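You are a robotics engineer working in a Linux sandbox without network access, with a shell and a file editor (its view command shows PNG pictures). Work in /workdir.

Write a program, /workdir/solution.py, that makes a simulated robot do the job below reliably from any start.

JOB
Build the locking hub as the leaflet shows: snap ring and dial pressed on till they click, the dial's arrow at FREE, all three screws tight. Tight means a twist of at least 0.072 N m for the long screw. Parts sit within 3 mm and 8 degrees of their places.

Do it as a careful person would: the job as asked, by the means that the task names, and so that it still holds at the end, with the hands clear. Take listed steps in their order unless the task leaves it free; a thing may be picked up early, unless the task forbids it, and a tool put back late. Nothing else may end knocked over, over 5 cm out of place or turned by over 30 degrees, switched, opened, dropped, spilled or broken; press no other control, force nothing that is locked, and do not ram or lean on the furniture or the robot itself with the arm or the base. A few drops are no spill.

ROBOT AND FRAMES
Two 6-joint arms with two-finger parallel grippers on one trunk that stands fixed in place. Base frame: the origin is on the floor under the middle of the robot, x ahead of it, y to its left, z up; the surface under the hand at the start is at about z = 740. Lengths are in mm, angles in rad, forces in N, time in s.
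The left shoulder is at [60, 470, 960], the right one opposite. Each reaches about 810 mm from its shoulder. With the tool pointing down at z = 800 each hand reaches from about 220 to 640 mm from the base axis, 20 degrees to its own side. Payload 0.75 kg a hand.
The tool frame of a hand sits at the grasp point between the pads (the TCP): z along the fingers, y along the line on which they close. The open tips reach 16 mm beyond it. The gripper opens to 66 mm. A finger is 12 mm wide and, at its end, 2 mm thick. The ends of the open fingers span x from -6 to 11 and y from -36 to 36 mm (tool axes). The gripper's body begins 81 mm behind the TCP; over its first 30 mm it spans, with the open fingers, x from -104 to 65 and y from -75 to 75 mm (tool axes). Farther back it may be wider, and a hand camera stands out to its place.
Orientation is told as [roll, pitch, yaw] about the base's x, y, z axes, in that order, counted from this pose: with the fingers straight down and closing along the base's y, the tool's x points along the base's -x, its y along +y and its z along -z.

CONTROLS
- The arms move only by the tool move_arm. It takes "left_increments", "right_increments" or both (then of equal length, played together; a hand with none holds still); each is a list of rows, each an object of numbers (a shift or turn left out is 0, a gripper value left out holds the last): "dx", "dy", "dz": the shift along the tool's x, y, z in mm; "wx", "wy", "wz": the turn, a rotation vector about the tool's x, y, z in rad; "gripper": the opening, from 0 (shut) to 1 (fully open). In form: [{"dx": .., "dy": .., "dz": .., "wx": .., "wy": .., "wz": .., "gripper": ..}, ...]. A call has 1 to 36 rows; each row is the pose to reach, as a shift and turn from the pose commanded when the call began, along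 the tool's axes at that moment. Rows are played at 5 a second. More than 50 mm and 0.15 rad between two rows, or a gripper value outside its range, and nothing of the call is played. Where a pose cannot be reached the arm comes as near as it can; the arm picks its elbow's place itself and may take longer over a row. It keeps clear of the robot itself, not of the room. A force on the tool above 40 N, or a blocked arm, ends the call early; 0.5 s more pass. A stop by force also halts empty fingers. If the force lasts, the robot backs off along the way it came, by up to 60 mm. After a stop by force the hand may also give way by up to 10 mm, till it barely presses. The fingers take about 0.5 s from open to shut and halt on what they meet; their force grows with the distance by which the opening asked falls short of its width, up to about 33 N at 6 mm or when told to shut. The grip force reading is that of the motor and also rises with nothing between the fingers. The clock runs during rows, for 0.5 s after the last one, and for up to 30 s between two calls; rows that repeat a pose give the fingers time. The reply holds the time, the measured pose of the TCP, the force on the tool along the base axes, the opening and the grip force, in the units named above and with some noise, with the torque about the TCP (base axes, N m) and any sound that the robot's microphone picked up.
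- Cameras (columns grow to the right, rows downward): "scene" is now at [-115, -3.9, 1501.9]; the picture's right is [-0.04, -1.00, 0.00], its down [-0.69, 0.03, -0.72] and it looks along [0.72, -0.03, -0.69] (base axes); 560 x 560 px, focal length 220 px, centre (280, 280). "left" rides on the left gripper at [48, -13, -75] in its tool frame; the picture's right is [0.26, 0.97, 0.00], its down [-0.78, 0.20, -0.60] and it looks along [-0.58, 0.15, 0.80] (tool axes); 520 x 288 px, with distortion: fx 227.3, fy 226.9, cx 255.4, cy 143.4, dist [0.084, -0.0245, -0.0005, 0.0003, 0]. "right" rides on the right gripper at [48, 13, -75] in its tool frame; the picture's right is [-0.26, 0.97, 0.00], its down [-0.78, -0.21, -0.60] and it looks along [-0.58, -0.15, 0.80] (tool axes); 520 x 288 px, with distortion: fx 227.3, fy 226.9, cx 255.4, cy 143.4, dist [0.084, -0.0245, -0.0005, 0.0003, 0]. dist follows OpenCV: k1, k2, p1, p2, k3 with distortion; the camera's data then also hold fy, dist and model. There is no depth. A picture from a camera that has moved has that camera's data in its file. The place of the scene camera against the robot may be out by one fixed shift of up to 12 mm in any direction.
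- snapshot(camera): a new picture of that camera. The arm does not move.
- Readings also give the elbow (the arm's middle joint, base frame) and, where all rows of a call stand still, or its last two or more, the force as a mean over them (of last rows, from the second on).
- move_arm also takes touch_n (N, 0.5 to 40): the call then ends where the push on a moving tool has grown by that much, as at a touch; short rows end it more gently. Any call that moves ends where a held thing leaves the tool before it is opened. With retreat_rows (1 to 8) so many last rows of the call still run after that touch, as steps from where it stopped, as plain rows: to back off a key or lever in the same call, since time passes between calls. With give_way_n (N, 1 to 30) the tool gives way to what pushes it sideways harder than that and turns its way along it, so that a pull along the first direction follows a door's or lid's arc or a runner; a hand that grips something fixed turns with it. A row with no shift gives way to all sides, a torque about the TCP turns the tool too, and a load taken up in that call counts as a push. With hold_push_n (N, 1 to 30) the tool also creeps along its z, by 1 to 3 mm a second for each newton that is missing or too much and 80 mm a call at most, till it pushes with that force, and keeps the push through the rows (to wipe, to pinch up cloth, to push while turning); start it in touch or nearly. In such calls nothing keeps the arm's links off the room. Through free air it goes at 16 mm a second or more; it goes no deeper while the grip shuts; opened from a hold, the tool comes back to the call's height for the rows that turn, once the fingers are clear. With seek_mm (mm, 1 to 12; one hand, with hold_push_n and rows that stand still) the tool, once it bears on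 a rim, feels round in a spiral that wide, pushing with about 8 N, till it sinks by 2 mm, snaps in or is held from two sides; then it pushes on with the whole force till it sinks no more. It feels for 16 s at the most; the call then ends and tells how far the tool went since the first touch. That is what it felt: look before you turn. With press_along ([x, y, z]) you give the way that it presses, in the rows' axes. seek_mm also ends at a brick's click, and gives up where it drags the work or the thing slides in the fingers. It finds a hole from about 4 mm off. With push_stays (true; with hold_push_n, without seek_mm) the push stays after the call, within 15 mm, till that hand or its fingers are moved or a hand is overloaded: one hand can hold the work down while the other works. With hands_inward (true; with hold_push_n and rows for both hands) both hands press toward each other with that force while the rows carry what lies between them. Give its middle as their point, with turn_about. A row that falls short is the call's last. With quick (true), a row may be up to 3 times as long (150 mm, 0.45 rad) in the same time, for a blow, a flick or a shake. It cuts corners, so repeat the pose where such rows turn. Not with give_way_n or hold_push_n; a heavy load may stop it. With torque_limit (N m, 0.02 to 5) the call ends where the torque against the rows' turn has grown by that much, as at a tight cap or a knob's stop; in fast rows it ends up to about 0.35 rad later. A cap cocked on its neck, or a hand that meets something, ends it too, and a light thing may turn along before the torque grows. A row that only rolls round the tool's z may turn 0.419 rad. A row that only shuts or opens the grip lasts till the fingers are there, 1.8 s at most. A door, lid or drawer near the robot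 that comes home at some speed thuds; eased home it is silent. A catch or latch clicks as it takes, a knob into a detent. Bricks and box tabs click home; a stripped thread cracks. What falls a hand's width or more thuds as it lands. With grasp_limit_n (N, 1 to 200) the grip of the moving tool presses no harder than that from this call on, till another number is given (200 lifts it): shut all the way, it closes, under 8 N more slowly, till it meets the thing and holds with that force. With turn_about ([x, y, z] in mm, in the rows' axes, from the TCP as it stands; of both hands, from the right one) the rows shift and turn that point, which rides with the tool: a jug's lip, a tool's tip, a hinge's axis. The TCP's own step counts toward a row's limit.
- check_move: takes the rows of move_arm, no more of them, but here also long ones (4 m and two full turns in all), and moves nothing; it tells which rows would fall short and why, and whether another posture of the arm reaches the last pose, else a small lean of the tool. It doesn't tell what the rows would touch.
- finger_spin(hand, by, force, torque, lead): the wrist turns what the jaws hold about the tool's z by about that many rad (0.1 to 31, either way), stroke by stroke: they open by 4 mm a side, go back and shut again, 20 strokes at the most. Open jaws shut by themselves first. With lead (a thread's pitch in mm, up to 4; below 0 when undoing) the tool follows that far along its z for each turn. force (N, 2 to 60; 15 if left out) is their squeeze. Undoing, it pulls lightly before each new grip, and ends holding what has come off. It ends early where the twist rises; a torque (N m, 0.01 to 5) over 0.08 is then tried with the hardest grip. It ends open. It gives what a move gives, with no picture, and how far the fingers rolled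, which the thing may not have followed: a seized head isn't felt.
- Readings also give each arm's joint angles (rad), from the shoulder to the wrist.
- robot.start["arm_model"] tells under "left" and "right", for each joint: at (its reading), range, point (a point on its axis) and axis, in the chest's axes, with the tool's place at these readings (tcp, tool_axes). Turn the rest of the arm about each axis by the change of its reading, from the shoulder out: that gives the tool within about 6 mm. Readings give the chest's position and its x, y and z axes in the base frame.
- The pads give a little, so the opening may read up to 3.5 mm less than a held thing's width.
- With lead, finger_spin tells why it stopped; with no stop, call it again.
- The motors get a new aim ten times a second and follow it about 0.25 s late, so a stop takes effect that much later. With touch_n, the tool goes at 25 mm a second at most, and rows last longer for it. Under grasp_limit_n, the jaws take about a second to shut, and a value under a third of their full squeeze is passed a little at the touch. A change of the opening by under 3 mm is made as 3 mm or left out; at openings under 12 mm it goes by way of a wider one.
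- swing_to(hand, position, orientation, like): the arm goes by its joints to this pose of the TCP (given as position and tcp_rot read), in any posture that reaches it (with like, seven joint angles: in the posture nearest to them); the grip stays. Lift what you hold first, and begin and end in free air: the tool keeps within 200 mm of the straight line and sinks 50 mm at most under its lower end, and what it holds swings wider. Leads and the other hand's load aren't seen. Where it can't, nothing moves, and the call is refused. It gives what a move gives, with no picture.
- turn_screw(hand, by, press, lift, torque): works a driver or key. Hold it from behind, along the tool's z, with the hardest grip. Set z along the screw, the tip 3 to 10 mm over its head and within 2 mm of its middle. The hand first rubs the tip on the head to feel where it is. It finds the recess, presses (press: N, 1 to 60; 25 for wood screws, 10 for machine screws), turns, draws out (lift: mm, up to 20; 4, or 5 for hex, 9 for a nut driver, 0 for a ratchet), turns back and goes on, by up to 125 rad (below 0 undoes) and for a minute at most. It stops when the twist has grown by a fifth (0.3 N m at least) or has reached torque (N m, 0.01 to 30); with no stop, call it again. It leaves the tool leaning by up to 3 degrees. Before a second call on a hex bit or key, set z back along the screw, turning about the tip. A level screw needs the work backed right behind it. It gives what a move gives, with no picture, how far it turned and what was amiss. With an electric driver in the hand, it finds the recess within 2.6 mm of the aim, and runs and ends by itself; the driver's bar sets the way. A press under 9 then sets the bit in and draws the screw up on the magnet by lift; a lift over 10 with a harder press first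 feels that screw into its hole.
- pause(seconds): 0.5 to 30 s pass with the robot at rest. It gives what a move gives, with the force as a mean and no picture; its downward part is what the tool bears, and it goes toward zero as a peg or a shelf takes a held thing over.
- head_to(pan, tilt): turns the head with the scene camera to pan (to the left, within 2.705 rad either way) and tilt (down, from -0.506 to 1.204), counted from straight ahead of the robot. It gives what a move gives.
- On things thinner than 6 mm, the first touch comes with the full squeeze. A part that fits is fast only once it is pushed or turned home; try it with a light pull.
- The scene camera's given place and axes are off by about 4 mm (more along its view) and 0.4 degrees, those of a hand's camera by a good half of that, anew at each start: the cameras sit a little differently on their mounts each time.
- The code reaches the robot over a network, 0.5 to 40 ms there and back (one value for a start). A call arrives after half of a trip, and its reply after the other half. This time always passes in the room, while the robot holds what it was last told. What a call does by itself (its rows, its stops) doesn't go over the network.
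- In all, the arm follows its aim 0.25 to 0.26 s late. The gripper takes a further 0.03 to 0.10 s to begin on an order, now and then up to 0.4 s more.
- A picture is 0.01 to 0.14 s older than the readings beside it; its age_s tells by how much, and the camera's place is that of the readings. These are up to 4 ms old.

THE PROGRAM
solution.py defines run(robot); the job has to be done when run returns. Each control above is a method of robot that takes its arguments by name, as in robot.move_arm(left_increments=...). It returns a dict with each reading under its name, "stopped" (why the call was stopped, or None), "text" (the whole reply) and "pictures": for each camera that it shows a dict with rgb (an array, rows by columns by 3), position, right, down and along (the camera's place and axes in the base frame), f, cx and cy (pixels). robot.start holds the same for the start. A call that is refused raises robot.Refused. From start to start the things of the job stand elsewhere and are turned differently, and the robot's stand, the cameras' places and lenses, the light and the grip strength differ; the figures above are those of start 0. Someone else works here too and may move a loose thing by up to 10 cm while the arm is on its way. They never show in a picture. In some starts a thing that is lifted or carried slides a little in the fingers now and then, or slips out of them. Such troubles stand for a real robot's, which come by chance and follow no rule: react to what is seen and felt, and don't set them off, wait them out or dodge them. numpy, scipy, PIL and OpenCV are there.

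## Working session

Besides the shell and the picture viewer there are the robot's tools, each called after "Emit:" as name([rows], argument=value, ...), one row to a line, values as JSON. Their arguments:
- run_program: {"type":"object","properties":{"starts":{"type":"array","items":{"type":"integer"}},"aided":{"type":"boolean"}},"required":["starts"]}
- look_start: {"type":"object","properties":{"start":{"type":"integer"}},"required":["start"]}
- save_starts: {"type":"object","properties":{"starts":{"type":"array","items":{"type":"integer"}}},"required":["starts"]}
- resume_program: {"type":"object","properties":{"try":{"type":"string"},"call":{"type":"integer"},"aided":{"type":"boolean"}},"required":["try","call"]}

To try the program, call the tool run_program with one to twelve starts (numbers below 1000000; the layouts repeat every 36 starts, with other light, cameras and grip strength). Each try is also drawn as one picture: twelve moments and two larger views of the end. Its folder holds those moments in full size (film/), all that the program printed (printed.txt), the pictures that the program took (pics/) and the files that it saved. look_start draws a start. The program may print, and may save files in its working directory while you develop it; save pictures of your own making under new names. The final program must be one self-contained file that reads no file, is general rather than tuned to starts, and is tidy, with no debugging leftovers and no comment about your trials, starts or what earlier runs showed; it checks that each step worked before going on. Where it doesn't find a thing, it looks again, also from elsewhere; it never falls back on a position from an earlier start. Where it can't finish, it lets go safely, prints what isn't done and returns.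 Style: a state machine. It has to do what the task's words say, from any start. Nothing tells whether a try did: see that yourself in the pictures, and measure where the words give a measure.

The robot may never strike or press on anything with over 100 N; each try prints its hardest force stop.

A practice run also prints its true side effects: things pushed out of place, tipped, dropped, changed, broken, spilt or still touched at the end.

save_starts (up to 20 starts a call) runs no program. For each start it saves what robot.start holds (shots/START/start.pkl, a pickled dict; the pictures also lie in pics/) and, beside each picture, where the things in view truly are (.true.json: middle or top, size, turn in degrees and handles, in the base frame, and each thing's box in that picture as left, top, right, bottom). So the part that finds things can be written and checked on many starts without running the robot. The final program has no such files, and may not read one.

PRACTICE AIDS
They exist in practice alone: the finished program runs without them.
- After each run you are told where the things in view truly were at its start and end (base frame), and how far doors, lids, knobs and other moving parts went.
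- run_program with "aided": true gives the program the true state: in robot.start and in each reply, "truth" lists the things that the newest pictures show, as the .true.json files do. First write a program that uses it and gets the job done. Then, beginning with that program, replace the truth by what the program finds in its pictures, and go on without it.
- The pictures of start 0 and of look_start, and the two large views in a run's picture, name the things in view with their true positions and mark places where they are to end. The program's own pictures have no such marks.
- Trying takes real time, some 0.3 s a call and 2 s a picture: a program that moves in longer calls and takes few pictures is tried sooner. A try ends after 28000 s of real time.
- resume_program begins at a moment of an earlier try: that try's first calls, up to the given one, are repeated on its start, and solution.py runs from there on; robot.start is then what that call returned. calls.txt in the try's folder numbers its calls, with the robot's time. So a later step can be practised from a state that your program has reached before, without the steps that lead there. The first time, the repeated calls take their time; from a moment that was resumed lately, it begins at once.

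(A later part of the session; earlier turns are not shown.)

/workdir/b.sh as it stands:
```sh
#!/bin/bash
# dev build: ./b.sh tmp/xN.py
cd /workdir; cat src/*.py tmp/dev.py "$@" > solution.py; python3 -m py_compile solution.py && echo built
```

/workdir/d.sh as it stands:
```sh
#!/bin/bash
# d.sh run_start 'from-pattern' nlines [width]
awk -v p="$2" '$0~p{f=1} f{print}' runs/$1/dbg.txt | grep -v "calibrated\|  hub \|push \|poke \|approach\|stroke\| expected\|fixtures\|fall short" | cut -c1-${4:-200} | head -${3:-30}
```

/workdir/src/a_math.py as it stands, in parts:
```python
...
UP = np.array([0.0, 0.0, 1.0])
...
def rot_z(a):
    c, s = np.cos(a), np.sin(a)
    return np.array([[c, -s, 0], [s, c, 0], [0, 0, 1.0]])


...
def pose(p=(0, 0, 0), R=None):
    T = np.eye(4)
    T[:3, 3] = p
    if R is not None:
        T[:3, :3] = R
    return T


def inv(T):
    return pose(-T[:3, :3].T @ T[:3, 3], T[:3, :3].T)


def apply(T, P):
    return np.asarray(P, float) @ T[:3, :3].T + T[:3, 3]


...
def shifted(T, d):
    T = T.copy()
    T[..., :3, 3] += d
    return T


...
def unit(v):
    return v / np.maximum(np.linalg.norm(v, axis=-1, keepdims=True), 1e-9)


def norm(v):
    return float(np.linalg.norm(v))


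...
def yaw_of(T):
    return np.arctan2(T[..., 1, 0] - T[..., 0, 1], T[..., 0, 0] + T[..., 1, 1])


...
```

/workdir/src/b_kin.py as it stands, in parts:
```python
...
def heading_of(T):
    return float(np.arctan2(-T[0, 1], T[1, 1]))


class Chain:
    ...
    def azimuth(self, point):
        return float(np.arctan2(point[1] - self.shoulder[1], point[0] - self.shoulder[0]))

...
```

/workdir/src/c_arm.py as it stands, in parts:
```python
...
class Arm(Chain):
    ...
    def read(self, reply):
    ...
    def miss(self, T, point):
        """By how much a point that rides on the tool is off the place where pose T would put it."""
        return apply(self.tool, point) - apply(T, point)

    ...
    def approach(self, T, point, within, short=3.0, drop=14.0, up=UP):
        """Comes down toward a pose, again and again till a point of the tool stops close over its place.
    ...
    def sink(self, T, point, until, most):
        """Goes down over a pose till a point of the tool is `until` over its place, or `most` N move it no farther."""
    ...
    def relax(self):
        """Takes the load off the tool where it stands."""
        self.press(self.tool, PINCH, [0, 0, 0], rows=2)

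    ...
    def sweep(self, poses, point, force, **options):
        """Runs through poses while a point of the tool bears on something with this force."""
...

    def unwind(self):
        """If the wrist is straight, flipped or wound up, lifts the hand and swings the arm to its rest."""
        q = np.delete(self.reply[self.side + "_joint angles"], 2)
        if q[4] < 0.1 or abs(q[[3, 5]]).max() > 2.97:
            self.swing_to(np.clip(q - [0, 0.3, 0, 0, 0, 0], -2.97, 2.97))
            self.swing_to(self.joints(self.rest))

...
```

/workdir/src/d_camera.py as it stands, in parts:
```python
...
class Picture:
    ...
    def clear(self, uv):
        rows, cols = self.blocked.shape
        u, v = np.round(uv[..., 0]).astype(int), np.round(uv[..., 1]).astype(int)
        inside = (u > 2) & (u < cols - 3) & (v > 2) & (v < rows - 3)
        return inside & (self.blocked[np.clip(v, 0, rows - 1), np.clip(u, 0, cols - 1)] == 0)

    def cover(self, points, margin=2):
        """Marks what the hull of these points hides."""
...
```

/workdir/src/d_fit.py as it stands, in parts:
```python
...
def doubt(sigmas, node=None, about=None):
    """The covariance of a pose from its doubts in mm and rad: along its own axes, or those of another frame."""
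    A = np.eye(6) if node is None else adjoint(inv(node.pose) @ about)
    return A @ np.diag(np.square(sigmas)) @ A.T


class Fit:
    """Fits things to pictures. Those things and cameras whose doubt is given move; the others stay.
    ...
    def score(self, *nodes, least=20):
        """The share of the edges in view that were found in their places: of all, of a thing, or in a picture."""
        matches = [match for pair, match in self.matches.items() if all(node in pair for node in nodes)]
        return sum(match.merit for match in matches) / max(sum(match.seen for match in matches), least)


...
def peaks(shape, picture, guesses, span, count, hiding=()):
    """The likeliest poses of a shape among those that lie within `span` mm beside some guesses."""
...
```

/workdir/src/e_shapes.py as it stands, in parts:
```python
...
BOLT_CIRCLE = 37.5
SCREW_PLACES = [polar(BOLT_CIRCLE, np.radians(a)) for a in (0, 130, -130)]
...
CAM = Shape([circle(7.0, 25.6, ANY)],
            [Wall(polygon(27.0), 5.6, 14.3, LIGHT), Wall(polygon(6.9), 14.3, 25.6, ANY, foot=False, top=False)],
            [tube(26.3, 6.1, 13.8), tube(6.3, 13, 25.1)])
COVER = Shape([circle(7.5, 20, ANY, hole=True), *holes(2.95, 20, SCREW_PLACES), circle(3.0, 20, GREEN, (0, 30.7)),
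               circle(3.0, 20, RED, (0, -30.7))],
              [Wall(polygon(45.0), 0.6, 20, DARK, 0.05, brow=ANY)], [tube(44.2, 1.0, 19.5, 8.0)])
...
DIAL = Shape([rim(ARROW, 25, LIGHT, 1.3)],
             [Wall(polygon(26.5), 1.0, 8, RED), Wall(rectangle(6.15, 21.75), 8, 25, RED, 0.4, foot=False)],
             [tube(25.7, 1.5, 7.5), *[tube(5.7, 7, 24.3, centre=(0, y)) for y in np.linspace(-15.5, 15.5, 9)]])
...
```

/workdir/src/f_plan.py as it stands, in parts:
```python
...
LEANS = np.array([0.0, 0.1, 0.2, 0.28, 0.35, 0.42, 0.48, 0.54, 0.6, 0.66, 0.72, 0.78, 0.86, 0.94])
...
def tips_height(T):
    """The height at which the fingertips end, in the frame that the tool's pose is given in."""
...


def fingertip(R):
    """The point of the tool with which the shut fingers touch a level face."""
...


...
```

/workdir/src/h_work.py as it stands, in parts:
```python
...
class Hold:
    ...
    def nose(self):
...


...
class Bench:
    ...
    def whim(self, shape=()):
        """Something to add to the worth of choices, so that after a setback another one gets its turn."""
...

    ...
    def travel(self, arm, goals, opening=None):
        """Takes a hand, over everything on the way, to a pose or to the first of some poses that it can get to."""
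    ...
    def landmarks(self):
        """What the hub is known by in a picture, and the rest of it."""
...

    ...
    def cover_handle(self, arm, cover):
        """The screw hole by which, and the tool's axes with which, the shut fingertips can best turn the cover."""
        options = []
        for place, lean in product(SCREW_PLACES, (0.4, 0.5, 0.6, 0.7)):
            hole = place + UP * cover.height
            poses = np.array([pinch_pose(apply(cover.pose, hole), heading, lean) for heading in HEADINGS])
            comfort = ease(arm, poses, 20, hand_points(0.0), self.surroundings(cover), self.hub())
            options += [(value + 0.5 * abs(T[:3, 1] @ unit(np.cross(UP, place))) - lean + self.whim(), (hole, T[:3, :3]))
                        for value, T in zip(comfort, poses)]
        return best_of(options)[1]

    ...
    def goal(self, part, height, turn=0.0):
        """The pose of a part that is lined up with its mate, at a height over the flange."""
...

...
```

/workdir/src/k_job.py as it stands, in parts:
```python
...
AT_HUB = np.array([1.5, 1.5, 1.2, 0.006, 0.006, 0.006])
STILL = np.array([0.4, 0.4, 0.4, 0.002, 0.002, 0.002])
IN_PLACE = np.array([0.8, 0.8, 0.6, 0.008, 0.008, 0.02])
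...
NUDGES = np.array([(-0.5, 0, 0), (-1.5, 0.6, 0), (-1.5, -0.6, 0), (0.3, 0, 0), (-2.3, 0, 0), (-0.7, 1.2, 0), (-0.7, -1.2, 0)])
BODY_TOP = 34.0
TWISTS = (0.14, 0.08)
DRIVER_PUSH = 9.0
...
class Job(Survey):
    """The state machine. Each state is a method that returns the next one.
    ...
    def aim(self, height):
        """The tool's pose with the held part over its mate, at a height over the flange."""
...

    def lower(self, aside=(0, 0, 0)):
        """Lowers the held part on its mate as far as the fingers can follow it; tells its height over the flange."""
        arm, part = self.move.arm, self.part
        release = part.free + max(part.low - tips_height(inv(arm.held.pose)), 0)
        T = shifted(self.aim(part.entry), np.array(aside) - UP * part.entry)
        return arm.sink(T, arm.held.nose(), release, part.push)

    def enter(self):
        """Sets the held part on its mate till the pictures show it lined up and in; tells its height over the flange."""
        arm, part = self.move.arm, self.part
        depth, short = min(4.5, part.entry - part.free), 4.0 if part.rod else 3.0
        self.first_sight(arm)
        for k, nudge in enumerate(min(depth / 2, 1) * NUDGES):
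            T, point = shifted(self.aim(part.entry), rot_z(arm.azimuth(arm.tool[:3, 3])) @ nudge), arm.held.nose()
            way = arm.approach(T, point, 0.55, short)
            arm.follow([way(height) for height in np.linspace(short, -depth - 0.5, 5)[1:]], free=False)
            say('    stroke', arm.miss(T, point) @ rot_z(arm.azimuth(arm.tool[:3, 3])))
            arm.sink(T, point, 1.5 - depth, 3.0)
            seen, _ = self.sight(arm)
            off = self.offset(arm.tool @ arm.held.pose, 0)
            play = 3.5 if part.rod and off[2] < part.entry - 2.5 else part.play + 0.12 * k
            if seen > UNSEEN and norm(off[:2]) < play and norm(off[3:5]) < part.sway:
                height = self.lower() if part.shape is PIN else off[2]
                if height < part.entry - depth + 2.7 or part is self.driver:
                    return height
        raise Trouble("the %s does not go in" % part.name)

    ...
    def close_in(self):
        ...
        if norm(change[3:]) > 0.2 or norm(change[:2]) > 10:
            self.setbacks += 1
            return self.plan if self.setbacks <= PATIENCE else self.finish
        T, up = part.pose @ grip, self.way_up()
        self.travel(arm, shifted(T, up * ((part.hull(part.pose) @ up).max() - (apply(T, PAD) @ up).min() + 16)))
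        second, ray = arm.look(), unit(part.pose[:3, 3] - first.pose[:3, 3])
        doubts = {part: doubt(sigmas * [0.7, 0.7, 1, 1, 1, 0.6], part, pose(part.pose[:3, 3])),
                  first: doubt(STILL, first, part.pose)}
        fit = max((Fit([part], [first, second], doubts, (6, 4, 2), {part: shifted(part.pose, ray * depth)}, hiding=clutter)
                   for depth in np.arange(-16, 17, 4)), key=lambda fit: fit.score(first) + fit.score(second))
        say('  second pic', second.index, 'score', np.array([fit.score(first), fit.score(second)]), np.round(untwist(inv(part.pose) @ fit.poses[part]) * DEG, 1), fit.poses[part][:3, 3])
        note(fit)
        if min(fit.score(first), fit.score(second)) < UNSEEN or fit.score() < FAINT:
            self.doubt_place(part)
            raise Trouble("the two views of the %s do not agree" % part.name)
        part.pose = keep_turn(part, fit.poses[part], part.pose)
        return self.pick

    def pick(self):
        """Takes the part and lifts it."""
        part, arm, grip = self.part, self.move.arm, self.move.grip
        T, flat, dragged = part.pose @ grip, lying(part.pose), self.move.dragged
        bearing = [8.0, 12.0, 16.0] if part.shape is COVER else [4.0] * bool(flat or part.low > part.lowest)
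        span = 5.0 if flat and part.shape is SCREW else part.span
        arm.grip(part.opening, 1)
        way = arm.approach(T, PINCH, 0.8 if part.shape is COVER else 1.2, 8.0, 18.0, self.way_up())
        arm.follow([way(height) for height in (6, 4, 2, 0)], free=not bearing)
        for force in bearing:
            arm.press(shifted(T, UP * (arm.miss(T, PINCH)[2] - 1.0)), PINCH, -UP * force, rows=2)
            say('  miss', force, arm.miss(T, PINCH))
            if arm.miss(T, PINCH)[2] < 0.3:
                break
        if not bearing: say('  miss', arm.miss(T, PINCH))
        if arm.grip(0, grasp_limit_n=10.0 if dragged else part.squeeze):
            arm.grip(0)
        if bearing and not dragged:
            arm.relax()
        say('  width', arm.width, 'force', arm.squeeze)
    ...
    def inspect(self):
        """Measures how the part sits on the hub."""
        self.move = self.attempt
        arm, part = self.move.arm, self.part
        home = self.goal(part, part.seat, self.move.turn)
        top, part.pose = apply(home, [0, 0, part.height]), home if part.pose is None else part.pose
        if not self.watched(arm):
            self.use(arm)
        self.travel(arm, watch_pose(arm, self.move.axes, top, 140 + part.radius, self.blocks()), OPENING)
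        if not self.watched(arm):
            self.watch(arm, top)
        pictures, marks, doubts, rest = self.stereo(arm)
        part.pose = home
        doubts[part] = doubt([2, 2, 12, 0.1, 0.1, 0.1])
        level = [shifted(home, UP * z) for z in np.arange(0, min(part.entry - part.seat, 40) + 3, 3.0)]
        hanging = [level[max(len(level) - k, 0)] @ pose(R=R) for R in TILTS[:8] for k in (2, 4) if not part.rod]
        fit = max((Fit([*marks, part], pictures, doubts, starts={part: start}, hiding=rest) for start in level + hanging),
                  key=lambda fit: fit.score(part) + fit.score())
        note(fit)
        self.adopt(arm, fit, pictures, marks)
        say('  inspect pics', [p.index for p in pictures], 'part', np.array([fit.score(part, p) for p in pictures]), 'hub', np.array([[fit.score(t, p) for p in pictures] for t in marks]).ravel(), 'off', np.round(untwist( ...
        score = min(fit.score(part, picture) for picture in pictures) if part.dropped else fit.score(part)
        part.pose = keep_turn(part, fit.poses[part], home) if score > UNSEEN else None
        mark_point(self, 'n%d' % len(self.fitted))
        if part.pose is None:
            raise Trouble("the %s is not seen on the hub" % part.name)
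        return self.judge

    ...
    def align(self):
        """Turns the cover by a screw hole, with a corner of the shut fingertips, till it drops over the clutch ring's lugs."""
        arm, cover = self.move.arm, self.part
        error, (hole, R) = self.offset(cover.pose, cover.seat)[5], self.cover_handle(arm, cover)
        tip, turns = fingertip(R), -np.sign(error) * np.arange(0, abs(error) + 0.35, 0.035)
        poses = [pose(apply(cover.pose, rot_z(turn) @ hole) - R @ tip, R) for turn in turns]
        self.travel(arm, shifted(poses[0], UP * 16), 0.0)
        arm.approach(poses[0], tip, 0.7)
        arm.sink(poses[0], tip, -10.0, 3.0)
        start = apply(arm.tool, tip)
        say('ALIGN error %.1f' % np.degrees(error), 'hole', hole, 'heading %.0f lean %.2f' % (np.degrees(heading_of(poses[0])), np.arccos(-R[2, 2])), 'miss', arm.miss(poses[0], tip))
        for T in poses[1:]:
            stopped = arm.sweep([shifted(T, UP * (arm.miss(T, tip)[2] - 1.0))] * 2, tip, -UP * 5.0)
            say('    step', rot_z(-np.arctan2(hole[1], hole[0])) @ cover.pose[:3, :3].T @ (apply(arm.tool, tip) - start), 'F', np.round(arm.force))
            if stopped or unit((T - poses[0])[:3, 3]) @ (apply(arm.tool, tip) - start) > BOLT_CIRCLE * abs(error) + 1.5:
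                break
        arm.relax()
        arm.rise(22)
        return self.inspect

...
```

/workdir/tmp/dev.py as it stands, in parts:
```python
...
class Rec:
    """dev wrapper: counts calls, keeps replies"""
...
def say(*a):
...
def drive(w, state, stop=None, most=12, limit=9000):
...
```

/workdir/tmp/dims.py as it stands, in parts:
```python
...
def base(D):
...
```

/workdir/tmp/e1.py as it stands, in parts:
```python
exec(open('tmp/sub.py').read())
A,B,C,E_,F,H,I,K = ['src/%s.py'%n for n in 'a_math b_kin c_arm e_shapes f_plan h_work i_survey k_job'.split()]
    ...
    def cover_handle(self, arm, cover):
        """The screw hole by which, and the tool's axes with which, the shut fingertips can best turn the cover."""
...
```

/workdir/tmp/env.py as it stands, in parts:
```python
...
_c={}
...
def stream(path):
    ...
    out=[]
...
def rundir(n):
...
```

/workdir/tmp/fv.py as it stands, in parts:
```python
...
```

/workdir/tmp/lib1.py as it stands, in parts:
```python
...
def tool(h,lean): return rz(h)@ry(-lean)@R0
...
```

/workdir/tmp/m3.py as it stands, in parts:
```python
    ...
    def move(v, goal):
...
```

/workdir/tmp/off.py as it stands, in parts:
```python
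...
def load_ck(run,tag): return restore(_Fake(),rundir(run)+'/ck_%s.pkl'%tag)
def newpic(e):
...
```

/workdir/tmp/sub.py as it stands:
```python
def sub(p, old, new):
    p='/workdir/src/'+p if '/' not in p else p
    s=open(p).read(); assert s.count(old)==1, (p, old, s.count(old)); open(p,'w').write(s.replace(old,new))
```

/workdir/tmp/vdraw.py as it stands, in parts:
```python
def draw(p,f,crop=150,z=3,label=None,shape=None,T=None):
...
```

```bash
cd /workdir && ./d.sh 060_start118 'PLAN hub cover' 75 190 | sed 's/hub \[[^]]*\]//; s/cams.*TRUE/TRUE/'; cat tmp/off.py
```

```text
PLAN hub cover right worth 0.39 at [612.  11. 740.] tilt 0.01 lean 0.94 heading 51 turn 340 [ 575. -100.] True t 883
  first pic 182 score 0.82 [-0.7 -2.4 -0.7 -0.8  0.1  0.2] TRUE 603 8 z740..760 yaw 11 tilt 0
  second pic 183 score [0.8  0.16] [ 0.1  0.2  0.9  0.2 -0.5 -0.2] [611.89   8.77 740.61]
TROUBLE Trouble the two views of the hub cover do not agree in close_in setbacks 0 t 902
PLAN hub cover right worth 0.49 at [612.   9. 740.] tilt 0.00 lean 0.94 heading 31 turn 350 [575. -85.] True t 909
  first pic 184 score 0.82 [-1.5  5.3 -0.3  0.5 -0.2  0.5] TRUE 603 8 z740..760 yaw 11 tilt 0
  second pic 185 score [0.79 0.28] [ 0.3  0.3  1.4  0.1 -0.5  0.4] [609.58  13.81 741.31]
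TROUBLE Trouble the two views of the hub cover do not agree in close_in setbacks 1 t 923
PLAN hub cover right worth 0.61 at [609.  13. 740.] tilt 0.00 lean 0.94 heading 52 turn 340 [ 575. -100.] True t 929
  first pic 186 score 0.90 [ 0.1 -2.4  0.4 -0.3  0.1 -0.5] TRUE 603 8 z740..760 yaw 11 tilt 0
  second pic 187 score [0.89 0.74] [-0.2  1.4  0.9  0.2 -0.1  0.2] [609.39  12.57 741.48]
  miss 8.0 [1.   1.82 2.14]
  miss 12.0 [1.13 1.57 1.85]
  miss 16.0 [1.34 1.49 1.95]
  width 41.1 force 8.2
PLAN hub cover right worth 0.81 at [606.   8. 740.] tilt 0.00 lean 0.86 heading 50 turn 20 [ 560. -100.] True t 957
  first pic 188 score 0.86 [ 2.4  0.6  1.9  0.3 -0.   2.6] TRUE 601 4 z740..760 yaw 12 tilt 0
  second pic 189 score [0.85 0.79] [-0.7 -0.1 -0.5 -0.1  0.   0.1] [607.29   8.21 741.39]
  miss 8.0 [ 0.4  -0.05  1.74]
  miss 12.0 [ 0.62 -0.15  1.65]
  miss 16.0 [0.62 0.18 1.55]
  width 40.5 force 7.4
PLAN hub cover right worth 2.08 at [555. -90. 740.] tilt 0.00 lean 0.20 heading 21 turn 40 [380. -40.] False t 989
  first pic 190 score 0.92 [ 6.7  2.5  2.9 -0.3 -0.1 -9.3] TRUE 549 -91 z740..760 yaw 12 tilt 0
  second pic 191 score [0.91 0.6 ] [-1.9 -0.4 -0.9  0.2  0.5  0.2] [558.79 -86.24 742.  ]
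  miss 8.0 [1.29 1.17 3.59]
  miss 12.0 [1.09 1.25 3.74]
  miss 16.0 [1.15 1.15 3.52]
  width 36.6 force 27.3
TROUBLE Trouble the fingers missed the hub cover in pick setbacks 3.0 t 1015
PLAN hub cover right worth 1.76 at [559. -86. 740.] tilt 0.01 lean 0.35 heading 52 turn 20 [365.  95.] False t 1022
  first pic 192 score 0.87 [ 2.8  2.2  2.6 -0.9  0.8 -0.7] TRUE 550 -88 z740..760 yaw 11 tilt 0
  second pic 193 score [0.87 0.67] [-1.2  0.2 -1.1  0.7  0.1 -0.1] [559.82 -83.54 741.74]
  miss 8.0 [ 1.02 -0.08  3.03]
  miss 12.0 [-0.18 -1.61 -2.23]
  width 40.5 force 27.1
  hand pics [194] part [0.79]  w 39.9 slid [ 1.5  1.   0.8  3.2 -4.6 -1.5]
  hand pics [195] part [0.78]  w 39.6 slid [ 0.8  1.1  0.3  3.3 -2.7  0.7]
PLAN hub cover left worth 2.26 at [369.  98. 740.] tilt 0.00 lean 0.00 heading -70 turn 0 None False t 1065
  first pic 196 score 0.80 [ 1.  -1.4  2.1  0.1  0.3  0.1] TRUE 361 94 z740..760 yaw 20 tilt 0
  second pic 197 score [0.78 0.74] [-0.7  1.9 -0.8  0.4 -0.4  0.1] [368.75  98.18 741.28]
  miss 8.0 [-0.88  1.08 -3.69]
  width 40.2 force 27.5
  hand pics [198] part [0.76]  w 40.2 slid [-0.4  0.6  0.1 -0.   0.1  0.4]
MISTURN 10
== h9 call 856 t 1092 real 2122
  hand pics [200, 201] part [0.82 0.66]  w 40.2 slid [ 0.  -0.  -0.1 -0.   0.  -0.2]
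    off [ 0.8  0.3 60.   0.1  0.4 -0.3] TRUE 497 86 z828..849 yaw 10 tilt 0
  hand pics [202, 203] part [0.77 0.62]  w 40.2 slid [ 0.   0.2 -0.1  0.5  0.2 -0.2]
    off [-0.4 -0.1 52.5  0.4  0.1 -0.4] TRUE 495 86 z821..842 yaw 10 tilt 0
  hand pics [204, 205] part [0.8  0.63]  w 40.2 slid [ 0.   0.6 -0.2  1.7  0.1  0.4]
    off [ 0.9 -0.2 52.4  1.4 -0.   0.5] TRUE 497 86 z820..842 yaw 11 tilt 1
  hand pics [206, 207] part [0.78 0.65]  w 40.2 slid [ 0.   0.  -0.   0.1 -0.  -0. ]
    off [-0.1 -1.  52.6 -0.2 -0.   0.2] TRUE 496 85 z821..842 yaw 11 tilt 0
  hand pics [208, 209] part [0.79 0.63]  w 40.2 slid [-0.  -0.  -0.   0.   0.1  0.2]
    off [-0.5  0.2 52.6 -0.5  0.   0.7] TRUE 496 86 z821..842 yaw 11 tilt 1
  hand pics [210, 211] part [0.79 0.62]  w 40.2 slid [ 0.   0.1 -0.   0.2  0.2 -0.3]
    off [ 0.1 -1.  52.7 -0.4 -0.4  0.1] TRUE 497 85 z820..842 yaw 11 tilt 1
  hand pics [212, 213] part [0.8  0.57]  w 40.2 slid [-0.   0.1 -0.   0.2 -0.   0.3]
    off [ 1.1 -0.7 52.7 -0.4 -0.3  0.5] TRUE 498 85 z821..842 yaw 11 tilt 0
  hand pics [214, 215] part [0.8  0.63]  w 40.2 slid [ 0.   0.4 -0.1  1.   0.   0.2]
    off [ 1.  -2.1 52.7  0.4 -0.5  0.3] TRUE 498 84 z821..842 yaw 11 tilt 1
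TROUBLE Trouble the hub cover does not go in in insert setbacks 4.5 t 1177
  hand pics [216] part [0.67]  w 40.2 slid [-0.1  0.1  0.1  0.3  0.   0.1]
PLAN hub cover left worth 2.18 at [381. 485. 740.] tilt 0.00 lean 0.10 heading -120 turn 0 None False t 1208
  first pic 217 score 0.85 [0.5 0.  3.3 1.2 0.7 0.1] TRUE 375 482 z740..760 yaw 0 tilt 0
  second pic 218 score [0.86 0.83] [ 0.2  0.2  0.1 -0.3 -0.1 -0.2] [381.76 485.02 743.31]
  miss 8.0 [-2.07  0.2  -4.18]
  width 41.4 force 26.9
  hand pics [219] part [0.81]  w 40.5 slid [-0.7 -0.5 -1.  -0.6 -0.1  0.7]
MISTURN 10
== h9 call 954 t 1230 real 2613
  hand pics [221, 222] part [0.86 0.71]  w 40.5 slid [ 0.  -0.1 -0.2 -0.3  0.  -0.2]
    off [ 0.7  2.8 58.7  0.6  0.5 -0. ] TRUE 496 88 z827..848 yaw 10 tilt 1
  hand pics [223, 224] part [0.85 0.68]  w 40.2 slid [ 0.1  0.1 -0.2  0.2  0.1  0.5]
# offline access to a checkpoint: w=load_ck(run,tag)
import os,sys
exec(open('/workdir/tmp/env.py').read())
os.makedirs('/tmp/off',exist_ok=True); os.chdir('/tmp/off')
exec(open('/workdir/tmp/dev.py').read())
def say(*a): print(*a)
def note(*a): pass
def note_pose(*a): pass
class _Fake: start={}; Refused=Exception
def load_ck(run,tag): return restore(_Fake(),rundir(run)+'/ck_%s.pkl'%tag)
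def newpic(e):
    p=Picture(e['pic'],e['place'].copy()); p.blocked=np.unpackbits(e['blocked'])[:p.blocked.size].reshape(p.blocked.shape); p.index=-1; return p
```

```bash
cd /workdir && ./d.sh 060_start42 'STUDY driver' 100 170 | grep -v 'hand pics\|  off\|STATE\|turn owed' | head -40; grep -h -A3 ' miss 8' runs/060_start*/dbg.txt | grep 'miss\|width' | tr '\n' ' ' | sed 's/force [0-9.]*/\n/g; s/  */ /g'
```

```text
STUDY driver pic 49 score 0.76 change -31 cross 142 cost 0.10
PLAN stubby screwdriver right worth 3.10 at [ 604. -280.  742.] tilt 0.01 lean 0.95 heading 102 turn 0 None False t 198
  first pic 50 score 0.63 [0.2 7.3 1.3 1.2 0.  0. ] TRUE 600 -280 z745..843 yaw 33 tilt 84
  second pic 51 score [0.72 0.68] [-1.1 -0.5  1.4  1.6 -0.2  0.1] [ 598.24 -276.15  744.28]
  miss [ 0.82 -0.21 -0.16]
  width 34.7 force 29.9
  odds [(0, np.float64(0.98)), (1, np.float64(1.0))] pivot 0.04
== d1_1 call 177 t 218 real 770
TIGHTEN 1 arc 100 from 47 start 37 cross 17 TRUE 598 196 z752..816 yaw -11 tilt 0
    swept from 36 to -50 of -50 tip [-8.5 -4.2 27.7] h 55.3 tq [0.12, 0.09, 0.11] F [ -8. -14.   0.] w 34.7
   tight False TRUE 598 196 z752..816 yaw -11 tilt 0
  odds [(0, np.float64(0.96)), (1, np.float64(0.67))] pivot 0.03
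== d0_1 call 207 t 258 real 867
TIGHTEN 0 arc 79 from 31 start 17 cross 0 TRUE 598 196 z752..816 yaw -11 tilt 0
    swept from 17 to -47 of -47 tip [-6.6 -4.  28.4] h 52.9 tq [0.15, 0.05, 0.19] F [-2. -4.  1.] w 34.7
   tight False TRUE 598 196 z752..816 yaw -11 tilt 0
  odds [(0, np.float64(0.52)), (1, np.float64(0.69))] pivot 0.04
== d1_2 call 236 t 303 real 945
TIGHTEN 1 arc 100 from 45 start 31 cross 17 TRUE 598 196 z752..816 yaw -11 tilt 0
    swept from 31 to -52 of -52 tip [-8.2 -4.7 29.7] h 54.4 tq [0.15, 0.03, 0.13] F [ -7. -14.   2.] w 34.7
   tight False TRUE 598 196 z752..816 yaw -11 tilt 0
  odds [(0, np.float64(0.54))] pivot 0.05
== d0_2 call 265 t 349 real 1030
TIGHTEN 0 arc 83 from 32 start 26 cross 0 TRUE 598 196 z752..816 yaw -11 tilt 0
    swept from 26 to -49 of -49 tip [-8.7 -4.  23.6] h 49.7 tq [0.11, 0.06, 0.12] F [-2. -3.  1.] w 34.7
   tight False 
  odds [] pivot 0.10
   stowed TRUE 599 -281 z745..843 yaw 58 tilt 86
STUDY 0 left pic 92 score 0.44 cross -25 cost 0.12 TRUE 598 196 z752..816 yaw -11 tilt 0
    TRUE 598 196 z752..816 yaw -11 tilt 0
== r0 call 351 t 514 real 1309
TROUBLE Trouble the fingers do not get hold of the screw in run_down setbacks 2 t 514
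END t 514 real 1309 fitted 2 tight 1 troubles 1
 miss 8.0 [-0.14 0.56 -2.38] width 40.6 
 miss 8.0 [-0.13 -0.01 -2.26] width 40.2 
 miss 8.0 [-0.4 1. -1.82] width 39.9 
 miss 8.0 [-0.11 1.06 -2.65] width 40.2 
 miss 8.0 [-1.25 0.85 -2.31] width 40.0 
 miss 8.0 [ 1.28 -0.06 0.59] miss 12.0 [ 1.26 -0.24 0.45] miss 16.0 [ 1.34 -0.31 0.16] width 41.2 
 miss 8.0 [-1.16 -0.43 -3.94] width 39.7 
 miss 8.0 [-0.14 -0.56 -1.47] width 40.0 
 miss 8.0 [ 0.59 -0.05 0.66] miss 12.0 [ 0.93 -0.62 0.02] width 42.9 
 miss 8.0 [1.73 0.59 2.81] miss 12.0 [1.74 0.57 2.56] miss 16.0 [1.57 0.29 2.3 ] miss 8.0 [ 0.02 0.19 -1.43] width 40.0 
 miss 8.0 [ 0.75 1.45 -0.07] width 40.9 
 miss 8.0 [-1.43 -0.44 -4.29] width 41.2 
 miss 8.0 [0.86 0.43 1.74] miss 12.0 [1.07 0.59 1.46] miss 16.0 [0.75 0.36 0.93] width 41.5 
 miss 8.0 [1.33 0.94 6.19] miss 12.0 [1.55 1.29 5.68] miss 16.0 [1.45 1.2 5.58] miss 8.0 [-0.29 -1.25 -1.55] width 40.1 
 miss 8.0 [-0.96 0.36 -3.05] width 40.5 
 miss 8.0 [-0.69 0.07 -2.83] width 41.1 
 miss 8.0 [-1. 0.04 -0.73] width 40.5 
 miss 8.0 [1. 1.82 2.14] miss 12.0 [1.13 1.57 1.85] miss 16.0 [1.34 1.49 1.95] width 41.1 
 miss 8.0 [ 0.4 -0.05 1.74] miss 12.0 [ 0.62 -0.15 1.65] miss 16.0 [0.62 0.18 1.55] width 40.5 
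 miss 8.0 [1.29 1.17 3.59] miss 12.0 [1.09 1.25 3.74] miss 16.0 [1.15 1.15 3.52] width 36.6 
 miss 8.0 [ 1.02 -0.08 3.03] miss 12.0 [-0.18 -1.61 -2.23] width 40.5 
 miss 8.0 [-0.88 1.08 -3.69] width 40.2 
 miss 8.0 [-2.07 0.2 -4.18] width 41.4 
 miss 8.0 [ 0.21 0.62 -0.22] width 42.6 
 miss 8.0 [-1.25 0.92 -4.2 ] width 40.0 
 miss 8.0 [-1.29 -0.35 -2.66] width 40.3 
 
```

```bash
cd /workdir && export OMP_NUM_THREADS=1 OPENBLAS_NUM_THREADS=1 && python3 tmp/fv.py 060_start118 182,183,185,187 && python3 -c "
from PIL import Image; print(Image.open('tmp/v.png').size)"
```

```text
(1320, 330)
```

View /workdir/tmp/v.png

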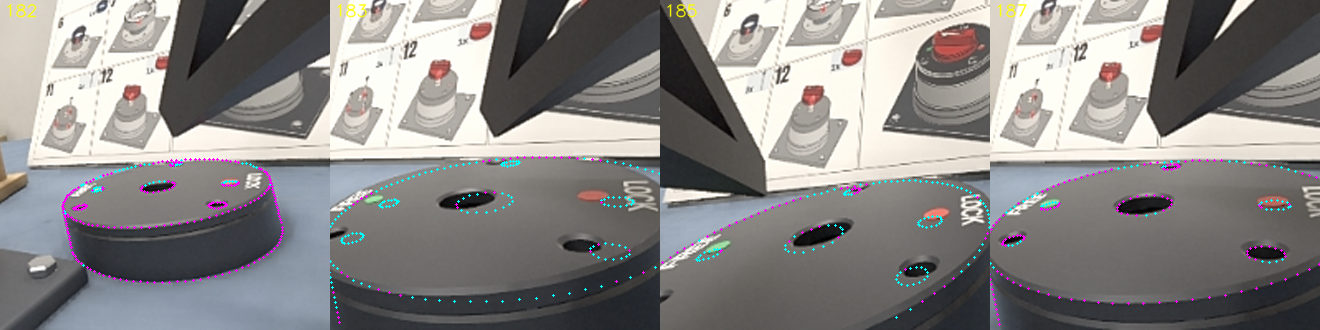

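```bash
cd /workdir && cat > tmp/e2.py <<'E'
exec(open('tmp/sub.py').read())
sub('c_arm.py', '''    def unwind(self):''', '''    def draw(self, T, point, shift, push):
        """Draws a point of the tool, which bears down on something, from pose T by a level shift, as gently as it goes."""
        start, way, gone, pull = apply(self.tool, point), unit(shift), 0.0, 0.5
        while gone < norm(shift) and pull < 1.5 * push:
            ahead = shifted(T, way * (gone + 1.0) + UP * (self.miss(T, point)[2] - 1.0))
            if self.sweep([ahead] * 2, point, way * pull - UP * push):
                break
            before, gone = gone, way @ (apply(self.tool, point) - start)
            pull += 0.4 * (gone - before < 0.5)
            say('    step pull %.1f gone %.1f of %.1f' % (pull, gone, norm(shift)), apply(self.tool, point) - start)

    def unwind(self):''')
sub('k_job.py', '''        tip, turns = fingertip(R), -np.sign(error) * np.arange(0, abs(error) + 0.35, 0.035)
        poses = [pose(apply(cover.pose, rot_z(turn) @ hole) - R @ tip, R) for turn in turns]
        self.travel(arm, shifted(poses[0], UP * 16), 0.0)
        arm.approach(poses[0], tip, 0.7)
        arm.sink(poses[0], tip, -10.0, 3.0)
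        start = apply(arm.tool, tip)
        say('ALIGN error %.1f' % np.degrees(error), 'hole', hole, 'heading %.0f lean %.2f' % (np.degrees(heading_of(poses[0])), np.arccos(-R[2, 2])), 'miss', arm.miss(poses[0], tip))
        for T in poses[1:]:
            stopped = arm.sweep([shifted(T, UP * (arm.miss(T, tip)[2] - 1.0))] * 2, tip, -UP * 5.0)
            say('    step', rot_z(-np.arctan2(hole[1], hole[0])) @ cover.pose[:3, :3].T @ (apply(arm.tool, tip) - start), 'F', np.round(arm.force))
            if stopped or unit((T - poses[0])[:3, 3]) @ (apply(arm.tool, tip) - start) > BOLT_CIRCLE * abs(error) + 1.5:
                break
        arm.relax()
''', '''        tip, turn = fingertip(R), np.clip(-error - 0.03 * np.sign(error), -0.5, 0.5)
        T = pose(apply(cover.pose, hole) - R @ tip, R)
        self.travel(arm, shifted(T, UP * 16), 0.0)
        arm.approach(T, tip, 0.7)
        arm.sink(T, tip, -10.0, 3.0)
        say('ALIGN error %.1f' % np.degrees(error), 'hole', hole, 'heading %.0f lean %.2f' % (np.degrees(heading_of(T)), np.arccos(-R[2, 2])), 'miss', arm.miss(T, tip))
        arm.draw(T, tip, rot_z(yaw_of(cover.pose)) @ (rot_z(turn) @ hole - hole), 4.0)
        arm.relax()
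''')
sub('h_work.py', '''        """The screw hole by which, and the tool's axes with which, the shut fingertips can best turn the cover."""
''', '''        """The screw hole by which, and the tool's axes with which, the shut fingertips can best turn the cover.

        The hole that lies square to the lugs tips the cover least.
        """
''')
sub('h_work.py', '''            options += [(value + 0.5 * abs(T[:3, 1] @ unit(np.cross(UP, place))) - lean + self.whim(), (hole, T[:3, :3]))
                        for value, T in zip(comfort, poses)]
''', '''            worth = comfort + 0.5 * abs(poses[:, :3, 1] @ unit(np.cross(UP, place))) - 0.5 * lean - abs(place[1]) / 25
            options += [(value + self.whim(), (hole, T[:3, :3])) for value, T in zip(worth, poses)]
''')
sub('h_work.py', '''product(SCREW_PLACES, (0.4, 0.5, 0.6, 0.7))''', '''product(SCREW_PLACES, LEANS[5:])''')
# yaw search in inspect
sub('k_job.py', '''        fit = max((Fit([*marks, part], pictures, doubts, starts={part: start}, hiding=rest) for start in level + hanging),
                  key=lambda fit: fit.score(part) + fit.score())
''', '''
        def best_fit(starts):
            return max((Fit([*marks, part], pictures, doubts, starts={part: start}, hiding=rest) for start in starts),
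                       key=lambda fit: fit.score(part) + fit.score())

        fit = best_fit(level + hanging)
        if part.shape in (COVER, DIAL):
            fit = best_fit(fit.poses[part] @ pose(R=rot_z(turn)) for turn in np.arange(0, 2 * np.pi, 0.1))
''')
# cover entry
sub('k_job.py', '''    def lower(self, aside=(0, 0, 0)):
        """Lowers the held part on its mate as far as the fingers can follow it; tells its height over the flange."""
        arm, part = self.move.arm, self.part
        release = part.free + max(part.low - tips_height(inv(arm.held.pose)), 0)
        T = shifted(self.aim(part.entry), np.array(aside) - UP * part.entry)
        return arm.sink(T, arm.held.nose(), release, part.push)
''', '''    def overlap(self):
        """How much deeper than planned the fingers hold the part."""
        return max(self.part.low - tips_height(inv(self.move.arm.held.pose)), 0)

    def lower(self, aside=(0, 0, 0)):
        """Lowers the held part on its mate as far as the fingers can follow it; tells its height over the flange."""
        arm, part = self.move.arm, self.part
        T = shifted(self.aim(part.entry), np.array(aside) - UP * part.entry)
        return arm.sink(T, arm.held.nose(), part.free + self.overlap(), part.push)
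''')
sub('k_job.py', '''            T, point = shifted(self.aim(part.entry), rot_z(arm.azimuth(arm.tool[:3, 3])) @ nudge), arm.held.nose()
''', '''            entry = part.entry + self.overlap() * (part.shape is COVER)
            T, point = shifted(self.aim(entry), rot_z(arm.azimuth(arm.tool[:3, 3])) @ nudge), arm.held.nose()
''')
sub('k_job.py', '''            play = 3.5 if part.rod and off[2] < part.entry - 2.5 else''', '''            play = 3.5 if part.rod and off[2] < entry - 2.5 else''')
sub('k_job.py', '''                if height < part.entry - depth + 2.7 or part is self.driver:''', '''                if height < entry - depth + 2.7 or part is self.driver:''')
# cover pick wiggle
sub('k_job.py', '''        bearing = [8.0, 12.0, 16.0] if part.shape is COVER else [4.0] * bool(flat or part.low > part.lowest)
''', '''        bearing = COVER_PUSHES if part.shape is COVER else [(0, 0, -4.0)] * bool(flat or part.low > part.lowest)
''')
sub('k_job.py', '''PINCH, -UP * force, rows=2)
            say('  miss', force''', '''PINCH, rot_z(heading_of(T)) @ force, rows=2)
            say('  miss', force''')
sub('k_job.py', '''BODY_TOP = 34.0
''', '''COVER_PUSHES = [(0, 0, -8.0), (-4.0, 0, -9.0), (-3.0, -2.5, -9.0), (-3.0, 2.5, -9.0), (3.0, 0, -9.0)]
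BODY_TOP = 34.0
''')
# second view
sub('k_job.py', '''        fit = max((Fit([part], [first, second], doubts, (6, 4, 2), {part: shifted(part.pose, ray * depth)}, hiding=clutter)
                   for depth in np.arange(-16, 17, 4)), key=lambda fit: fit.score(first) + fit.score(second))
''', '''        starts = [{part: shifted(part.pose, ray * depth)} for depth in np.arange(-16, 17, 4)]
        starts += [{part: S, first: S @ inv(part.pose) @ first.pose}
                   for S in peaks(part.shape, second, [part.pose], 9, 2, clutter) if not part.rod]
        fit = max((Fit([part], [first, second], doubts, (6, 4, 2), start, hiding=clutter) for start in starts),
                  key=lambda fit: fit.score(first) + fit.score(second))
''')
E
python3 tmp/e2.py; cat tmp/env.py | head -40
```

```text
import sys,glob,time; sys.path.insert(0,'/workdir/tmp')
from show import *
for f in sorted(glob.glob('/workdir/src/*.py')): exec(compile(open(f).read(),f,'exec'))
np.set_printoptions(precision=2,suppress=True,linewidth=190)
DEG=np.array([1,1,1,57.3,57.3,57.3])
_c={}
Picture.rgb=property(lambda p:np.clip(np.exp((p.tones+(300 if p.tones.mean()<100 else 0))/60)-25,0,255))
def stream(path):
    if path in _c: return _c[path]
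    out=[]
    with open(path,'rb') as f:
        while True:
            try: out.append(pickle.load(f))
            except EOFError: _c[path]=out; return out
def last_run(k=-1): return sorted(glob.glob('/workdir/runs/*'))[k]
def rundir(n):
    if n=='-': return last_run()
    return sorted(glob.glob('/workdir/runs/%03d_*'%int(n)))[0] if str(n).isdigit() else '/workdir/runs/'+n
def mk(e,block=True,other=None):
    p=Picture(e['pic'],e['place'])
    for x in [e]*block+[other]*(other is not None):
        for H in FINGER_HULLS:
            for V in on_fingers(H,x['width']): p.cover(apply(x['tool'],V))
    return p
def overlay(p,things,crop=150,k=440,centre=None,label=None,dots=True,place=None,hiding=(),flip=True):
    """things: [(shape, pose)]"""
    z=k/crop; keep=p.pose
    if place is not None: p.pose=place
    im=cv2.resize((255*(p.rgb/255)**.7).astype('u1'),None,fx=z,fy=z,interpolation=cv2.INTER_CUBIC)
    ts=[Thing(*t) for t in things]
    if dots and ts:
        f=Fit(ts,[p],{},(),hiding=[Thing(*t) for t in hiding])
        for t in ts:
            E=f.visible(t,p,list(f.poses.keys()-{p}))
            if not len(E): continue
            T=f.between(p,t); m=Match(p,T,E,2); uv=p.pixels(apply(T,E[:,:3]))
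            for (u,v),o in zip((uv+.5)*z-.5,p.clear(uv)):
                if o: cv2.circle(im,(int(round(u)),int(round(v))),1,(0,255,255),-1)
            uv=p.pixels(apply(T,m.points))
            for (u,v),d in zip((uv+.5)*z-.5,np.linalg.norm(uv-m.targets,axis=1)):
```

```bash
cd /workdir && export OMP_NUM_THREADS=1 OPENBLAS_NUM_THREADS=1 && cat > tmp/t10.py <<'E'
exec(open('/workdir/tmp/off.py').read())
for run in sys.argv[1:]:
    w=load_ck(run,'n9'); part=w.part; part.give=0
    line=[l for l in open(rundir(run)+'/dbg.txt') if 'inspect pics' in l][-1]; print(line[:200].strip())
    i,j=eval(line.split('pics')[1].split('part')[0]); P=stream(rundir(run)+'/pics.pkl')
    pictures=[newpic(P[i]),newpic(P[j])]; _c.clear()
    marks,rest=w.landmarks()
    doubts = {mark: doubt(IN_PLACE) for mark in marks if mark.shape in (CAM, COVER)}
    doubts.update({picture: doubt(STILL if k else AT_HUB, picture, w.base.pose) for k, picture in enumerate(pictures)})
    home=w.goal(part,part.seat,w.move.turn); T=part.pose; part.pose=home; doubts[part]=doubt([2,2,12,.1,.1,.1])
    t=time.time()
    fits=[Fit([*marks,part],pictures,doubts,starts={part:T@pose(R=rot_z(a))},hiding=rest) for a in np.arange(0,2*np.pi,.1)]
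    fits.sort(key=lambda f:-f.score(part)-f.score())
    print(run,'%.1fs'%(time.time()-t),[(round(f.score(part),2),round(np.degrees(yaw_of(inv(home)@f.poses[part])))) for f in fits[:7]])
    part.pose=fits[0].poses[part]
    t=time.time(); w.setbacks=0
    for arm in w.arms:
        hole,R=w.cover_handle(arm,part); print('  ',arm.side,hole,'heading %.0f lean %.2f'%(np.degrees(heading_of(pose(R=R))),np.arccos(-R[2,2])),'%.1fs'%(time.time()-t))
E
python3 tmp/t10.py 060_start127 060_start112 060_start117 060_start108 060_start113
```

```text
inspect pics [214, 215] part [0.59 0.44] hub [0.94 0.62 0.72 0.5  0.   0.07 0.91 0.53] off [ 0.9 -0.2  6.9  0.2  0.7 -0.7] TRUE 446 -13 z810..830 yaw 27 tilt 0
060_start127 7.6s [(0.65, 27), (0.64, 26), (0.64, 27), (0.64, 27), (0.64, 27), (0.64, 27), (0.53, 28)]
   left [37.5  0.  20. ] heading -10 lean 0.42 0.2s
   right [37.5  0.  20. ] heading 20 lean 0.42 0.3s
inspect pics [217, 218] part [0.85 0.67] hub [0.96 0.71 0.74 0.44 0.   0.   0.98 0.52] off [ 0.2  1.   0.7  0.2 -0.1 -2.2] TRUE 495 -13 z804..824 yaw -2 tilt 0
060_start112 6.9s [(0.74, -2), (0.74, -2), (0.74, -2), (0.67, -5), (0.64, 2), (0.63, -7), (0.63, 3)]
   left [37.5  0.  20. ] heading -20 lean 0.66 0.1s
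   right [37.5  0.  20. ] heading 20 lean 0.54 0.3s
inspect pics [190, 191] part [0.73 0.68] hub [0.9  0.83 0.53 0.56 0.   0.   0.81 0.8 ] off [ 0.6 -0.2  7.5  0.2  0.3 -9.2] TRUE 546 33 z810..830 yaw -10 tilt 0
060_start117 7.5s [(0.71, -9), (0.7, -9), (0.7, -10), (0.7, -11), (0.69, -11), (0.69, -8), (0.57, -4)]
   left [37.5  0.  20. ] heading -20 lean 0.72 0.1s
   right [37.5  0.  20. ] heading 20 lean 0.86 0.2s
inspect pics [169, 170] part [0.81 0.73] hub [0.94 0.77 0.49 0.6  0.   0.   0.85 0.78] off [ 1.7 -0.8  0.8  1.3  0.3  1.5] TRUE 496 -66 z804..824 yaw 1 tilt 0
060_start108 5.7s [(0.77, 2), (0.76, 1), (0.76, 2), (0.75, 1), (0.75, 1), (0.7, 3), (0.68, -1)]
   left [37.5  0.  20. ] heading -40 lean 0.72 0.1s
   right [37.5  0.  20. ] heading -0 lean 0.42 0.3s
inspect pics [213, 214] part [0.82 0.77] hub [0.96 0.87 0.51 0.56 0.   0.   0.94 0.8 ] off [ 0.6  0.6  7.1 -0.1  0.3 -9. ] TRUE 497 -13 z810..830 yaw -9 tilt 0
060_start113 6.2s [(0.81, -10), (0.8, -10), (0.8, -9), (0.8, -9), (0.79, -9), (0.79, -9), (0.73, -11)]
   left [37.5  0.  20. ] heading -20 lean 0.66 0.1s
   right [37.5  0.  20. ] heading 20 lean 0.54 0.3s
```

```bash
cd /workdir && python3 - <<'E'
exec(open('tmp/sub.py').read())
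sub('k_job.py','np.arange(0, 2 * np.pi, 0.1))','np.arange(0, 2 * np.pi, 0.2))')
E
cat > tmp/x30.py <<'E'
def misturn(err):
    insert = Job.insert
    def wrapped(self):
        if self.part.shape is not COVER: return insert(self)
        turn = self.move.turn; self.move.turn += np.radians(err); say('MISTURN', err)
        try: return insert(self)
        finally: self.move.turn = turn
    wrapped.__name__ = 'insert'; Job.insert = wrapped
def run(robot):
    w = Job(Rec(robot)); n = int(os.getcwd().split('start')[-1])
    misturn([8, -8, 14, -14, 6, -6, 22, -10, 10, -5, 7][n % 11])
    drive(w, w.prepare, None, most=14, limit=8400)
E
./b.sh tmp/x30.py; rm -rf old/src_061; cp -r src old/src_061
```

```text
built
```

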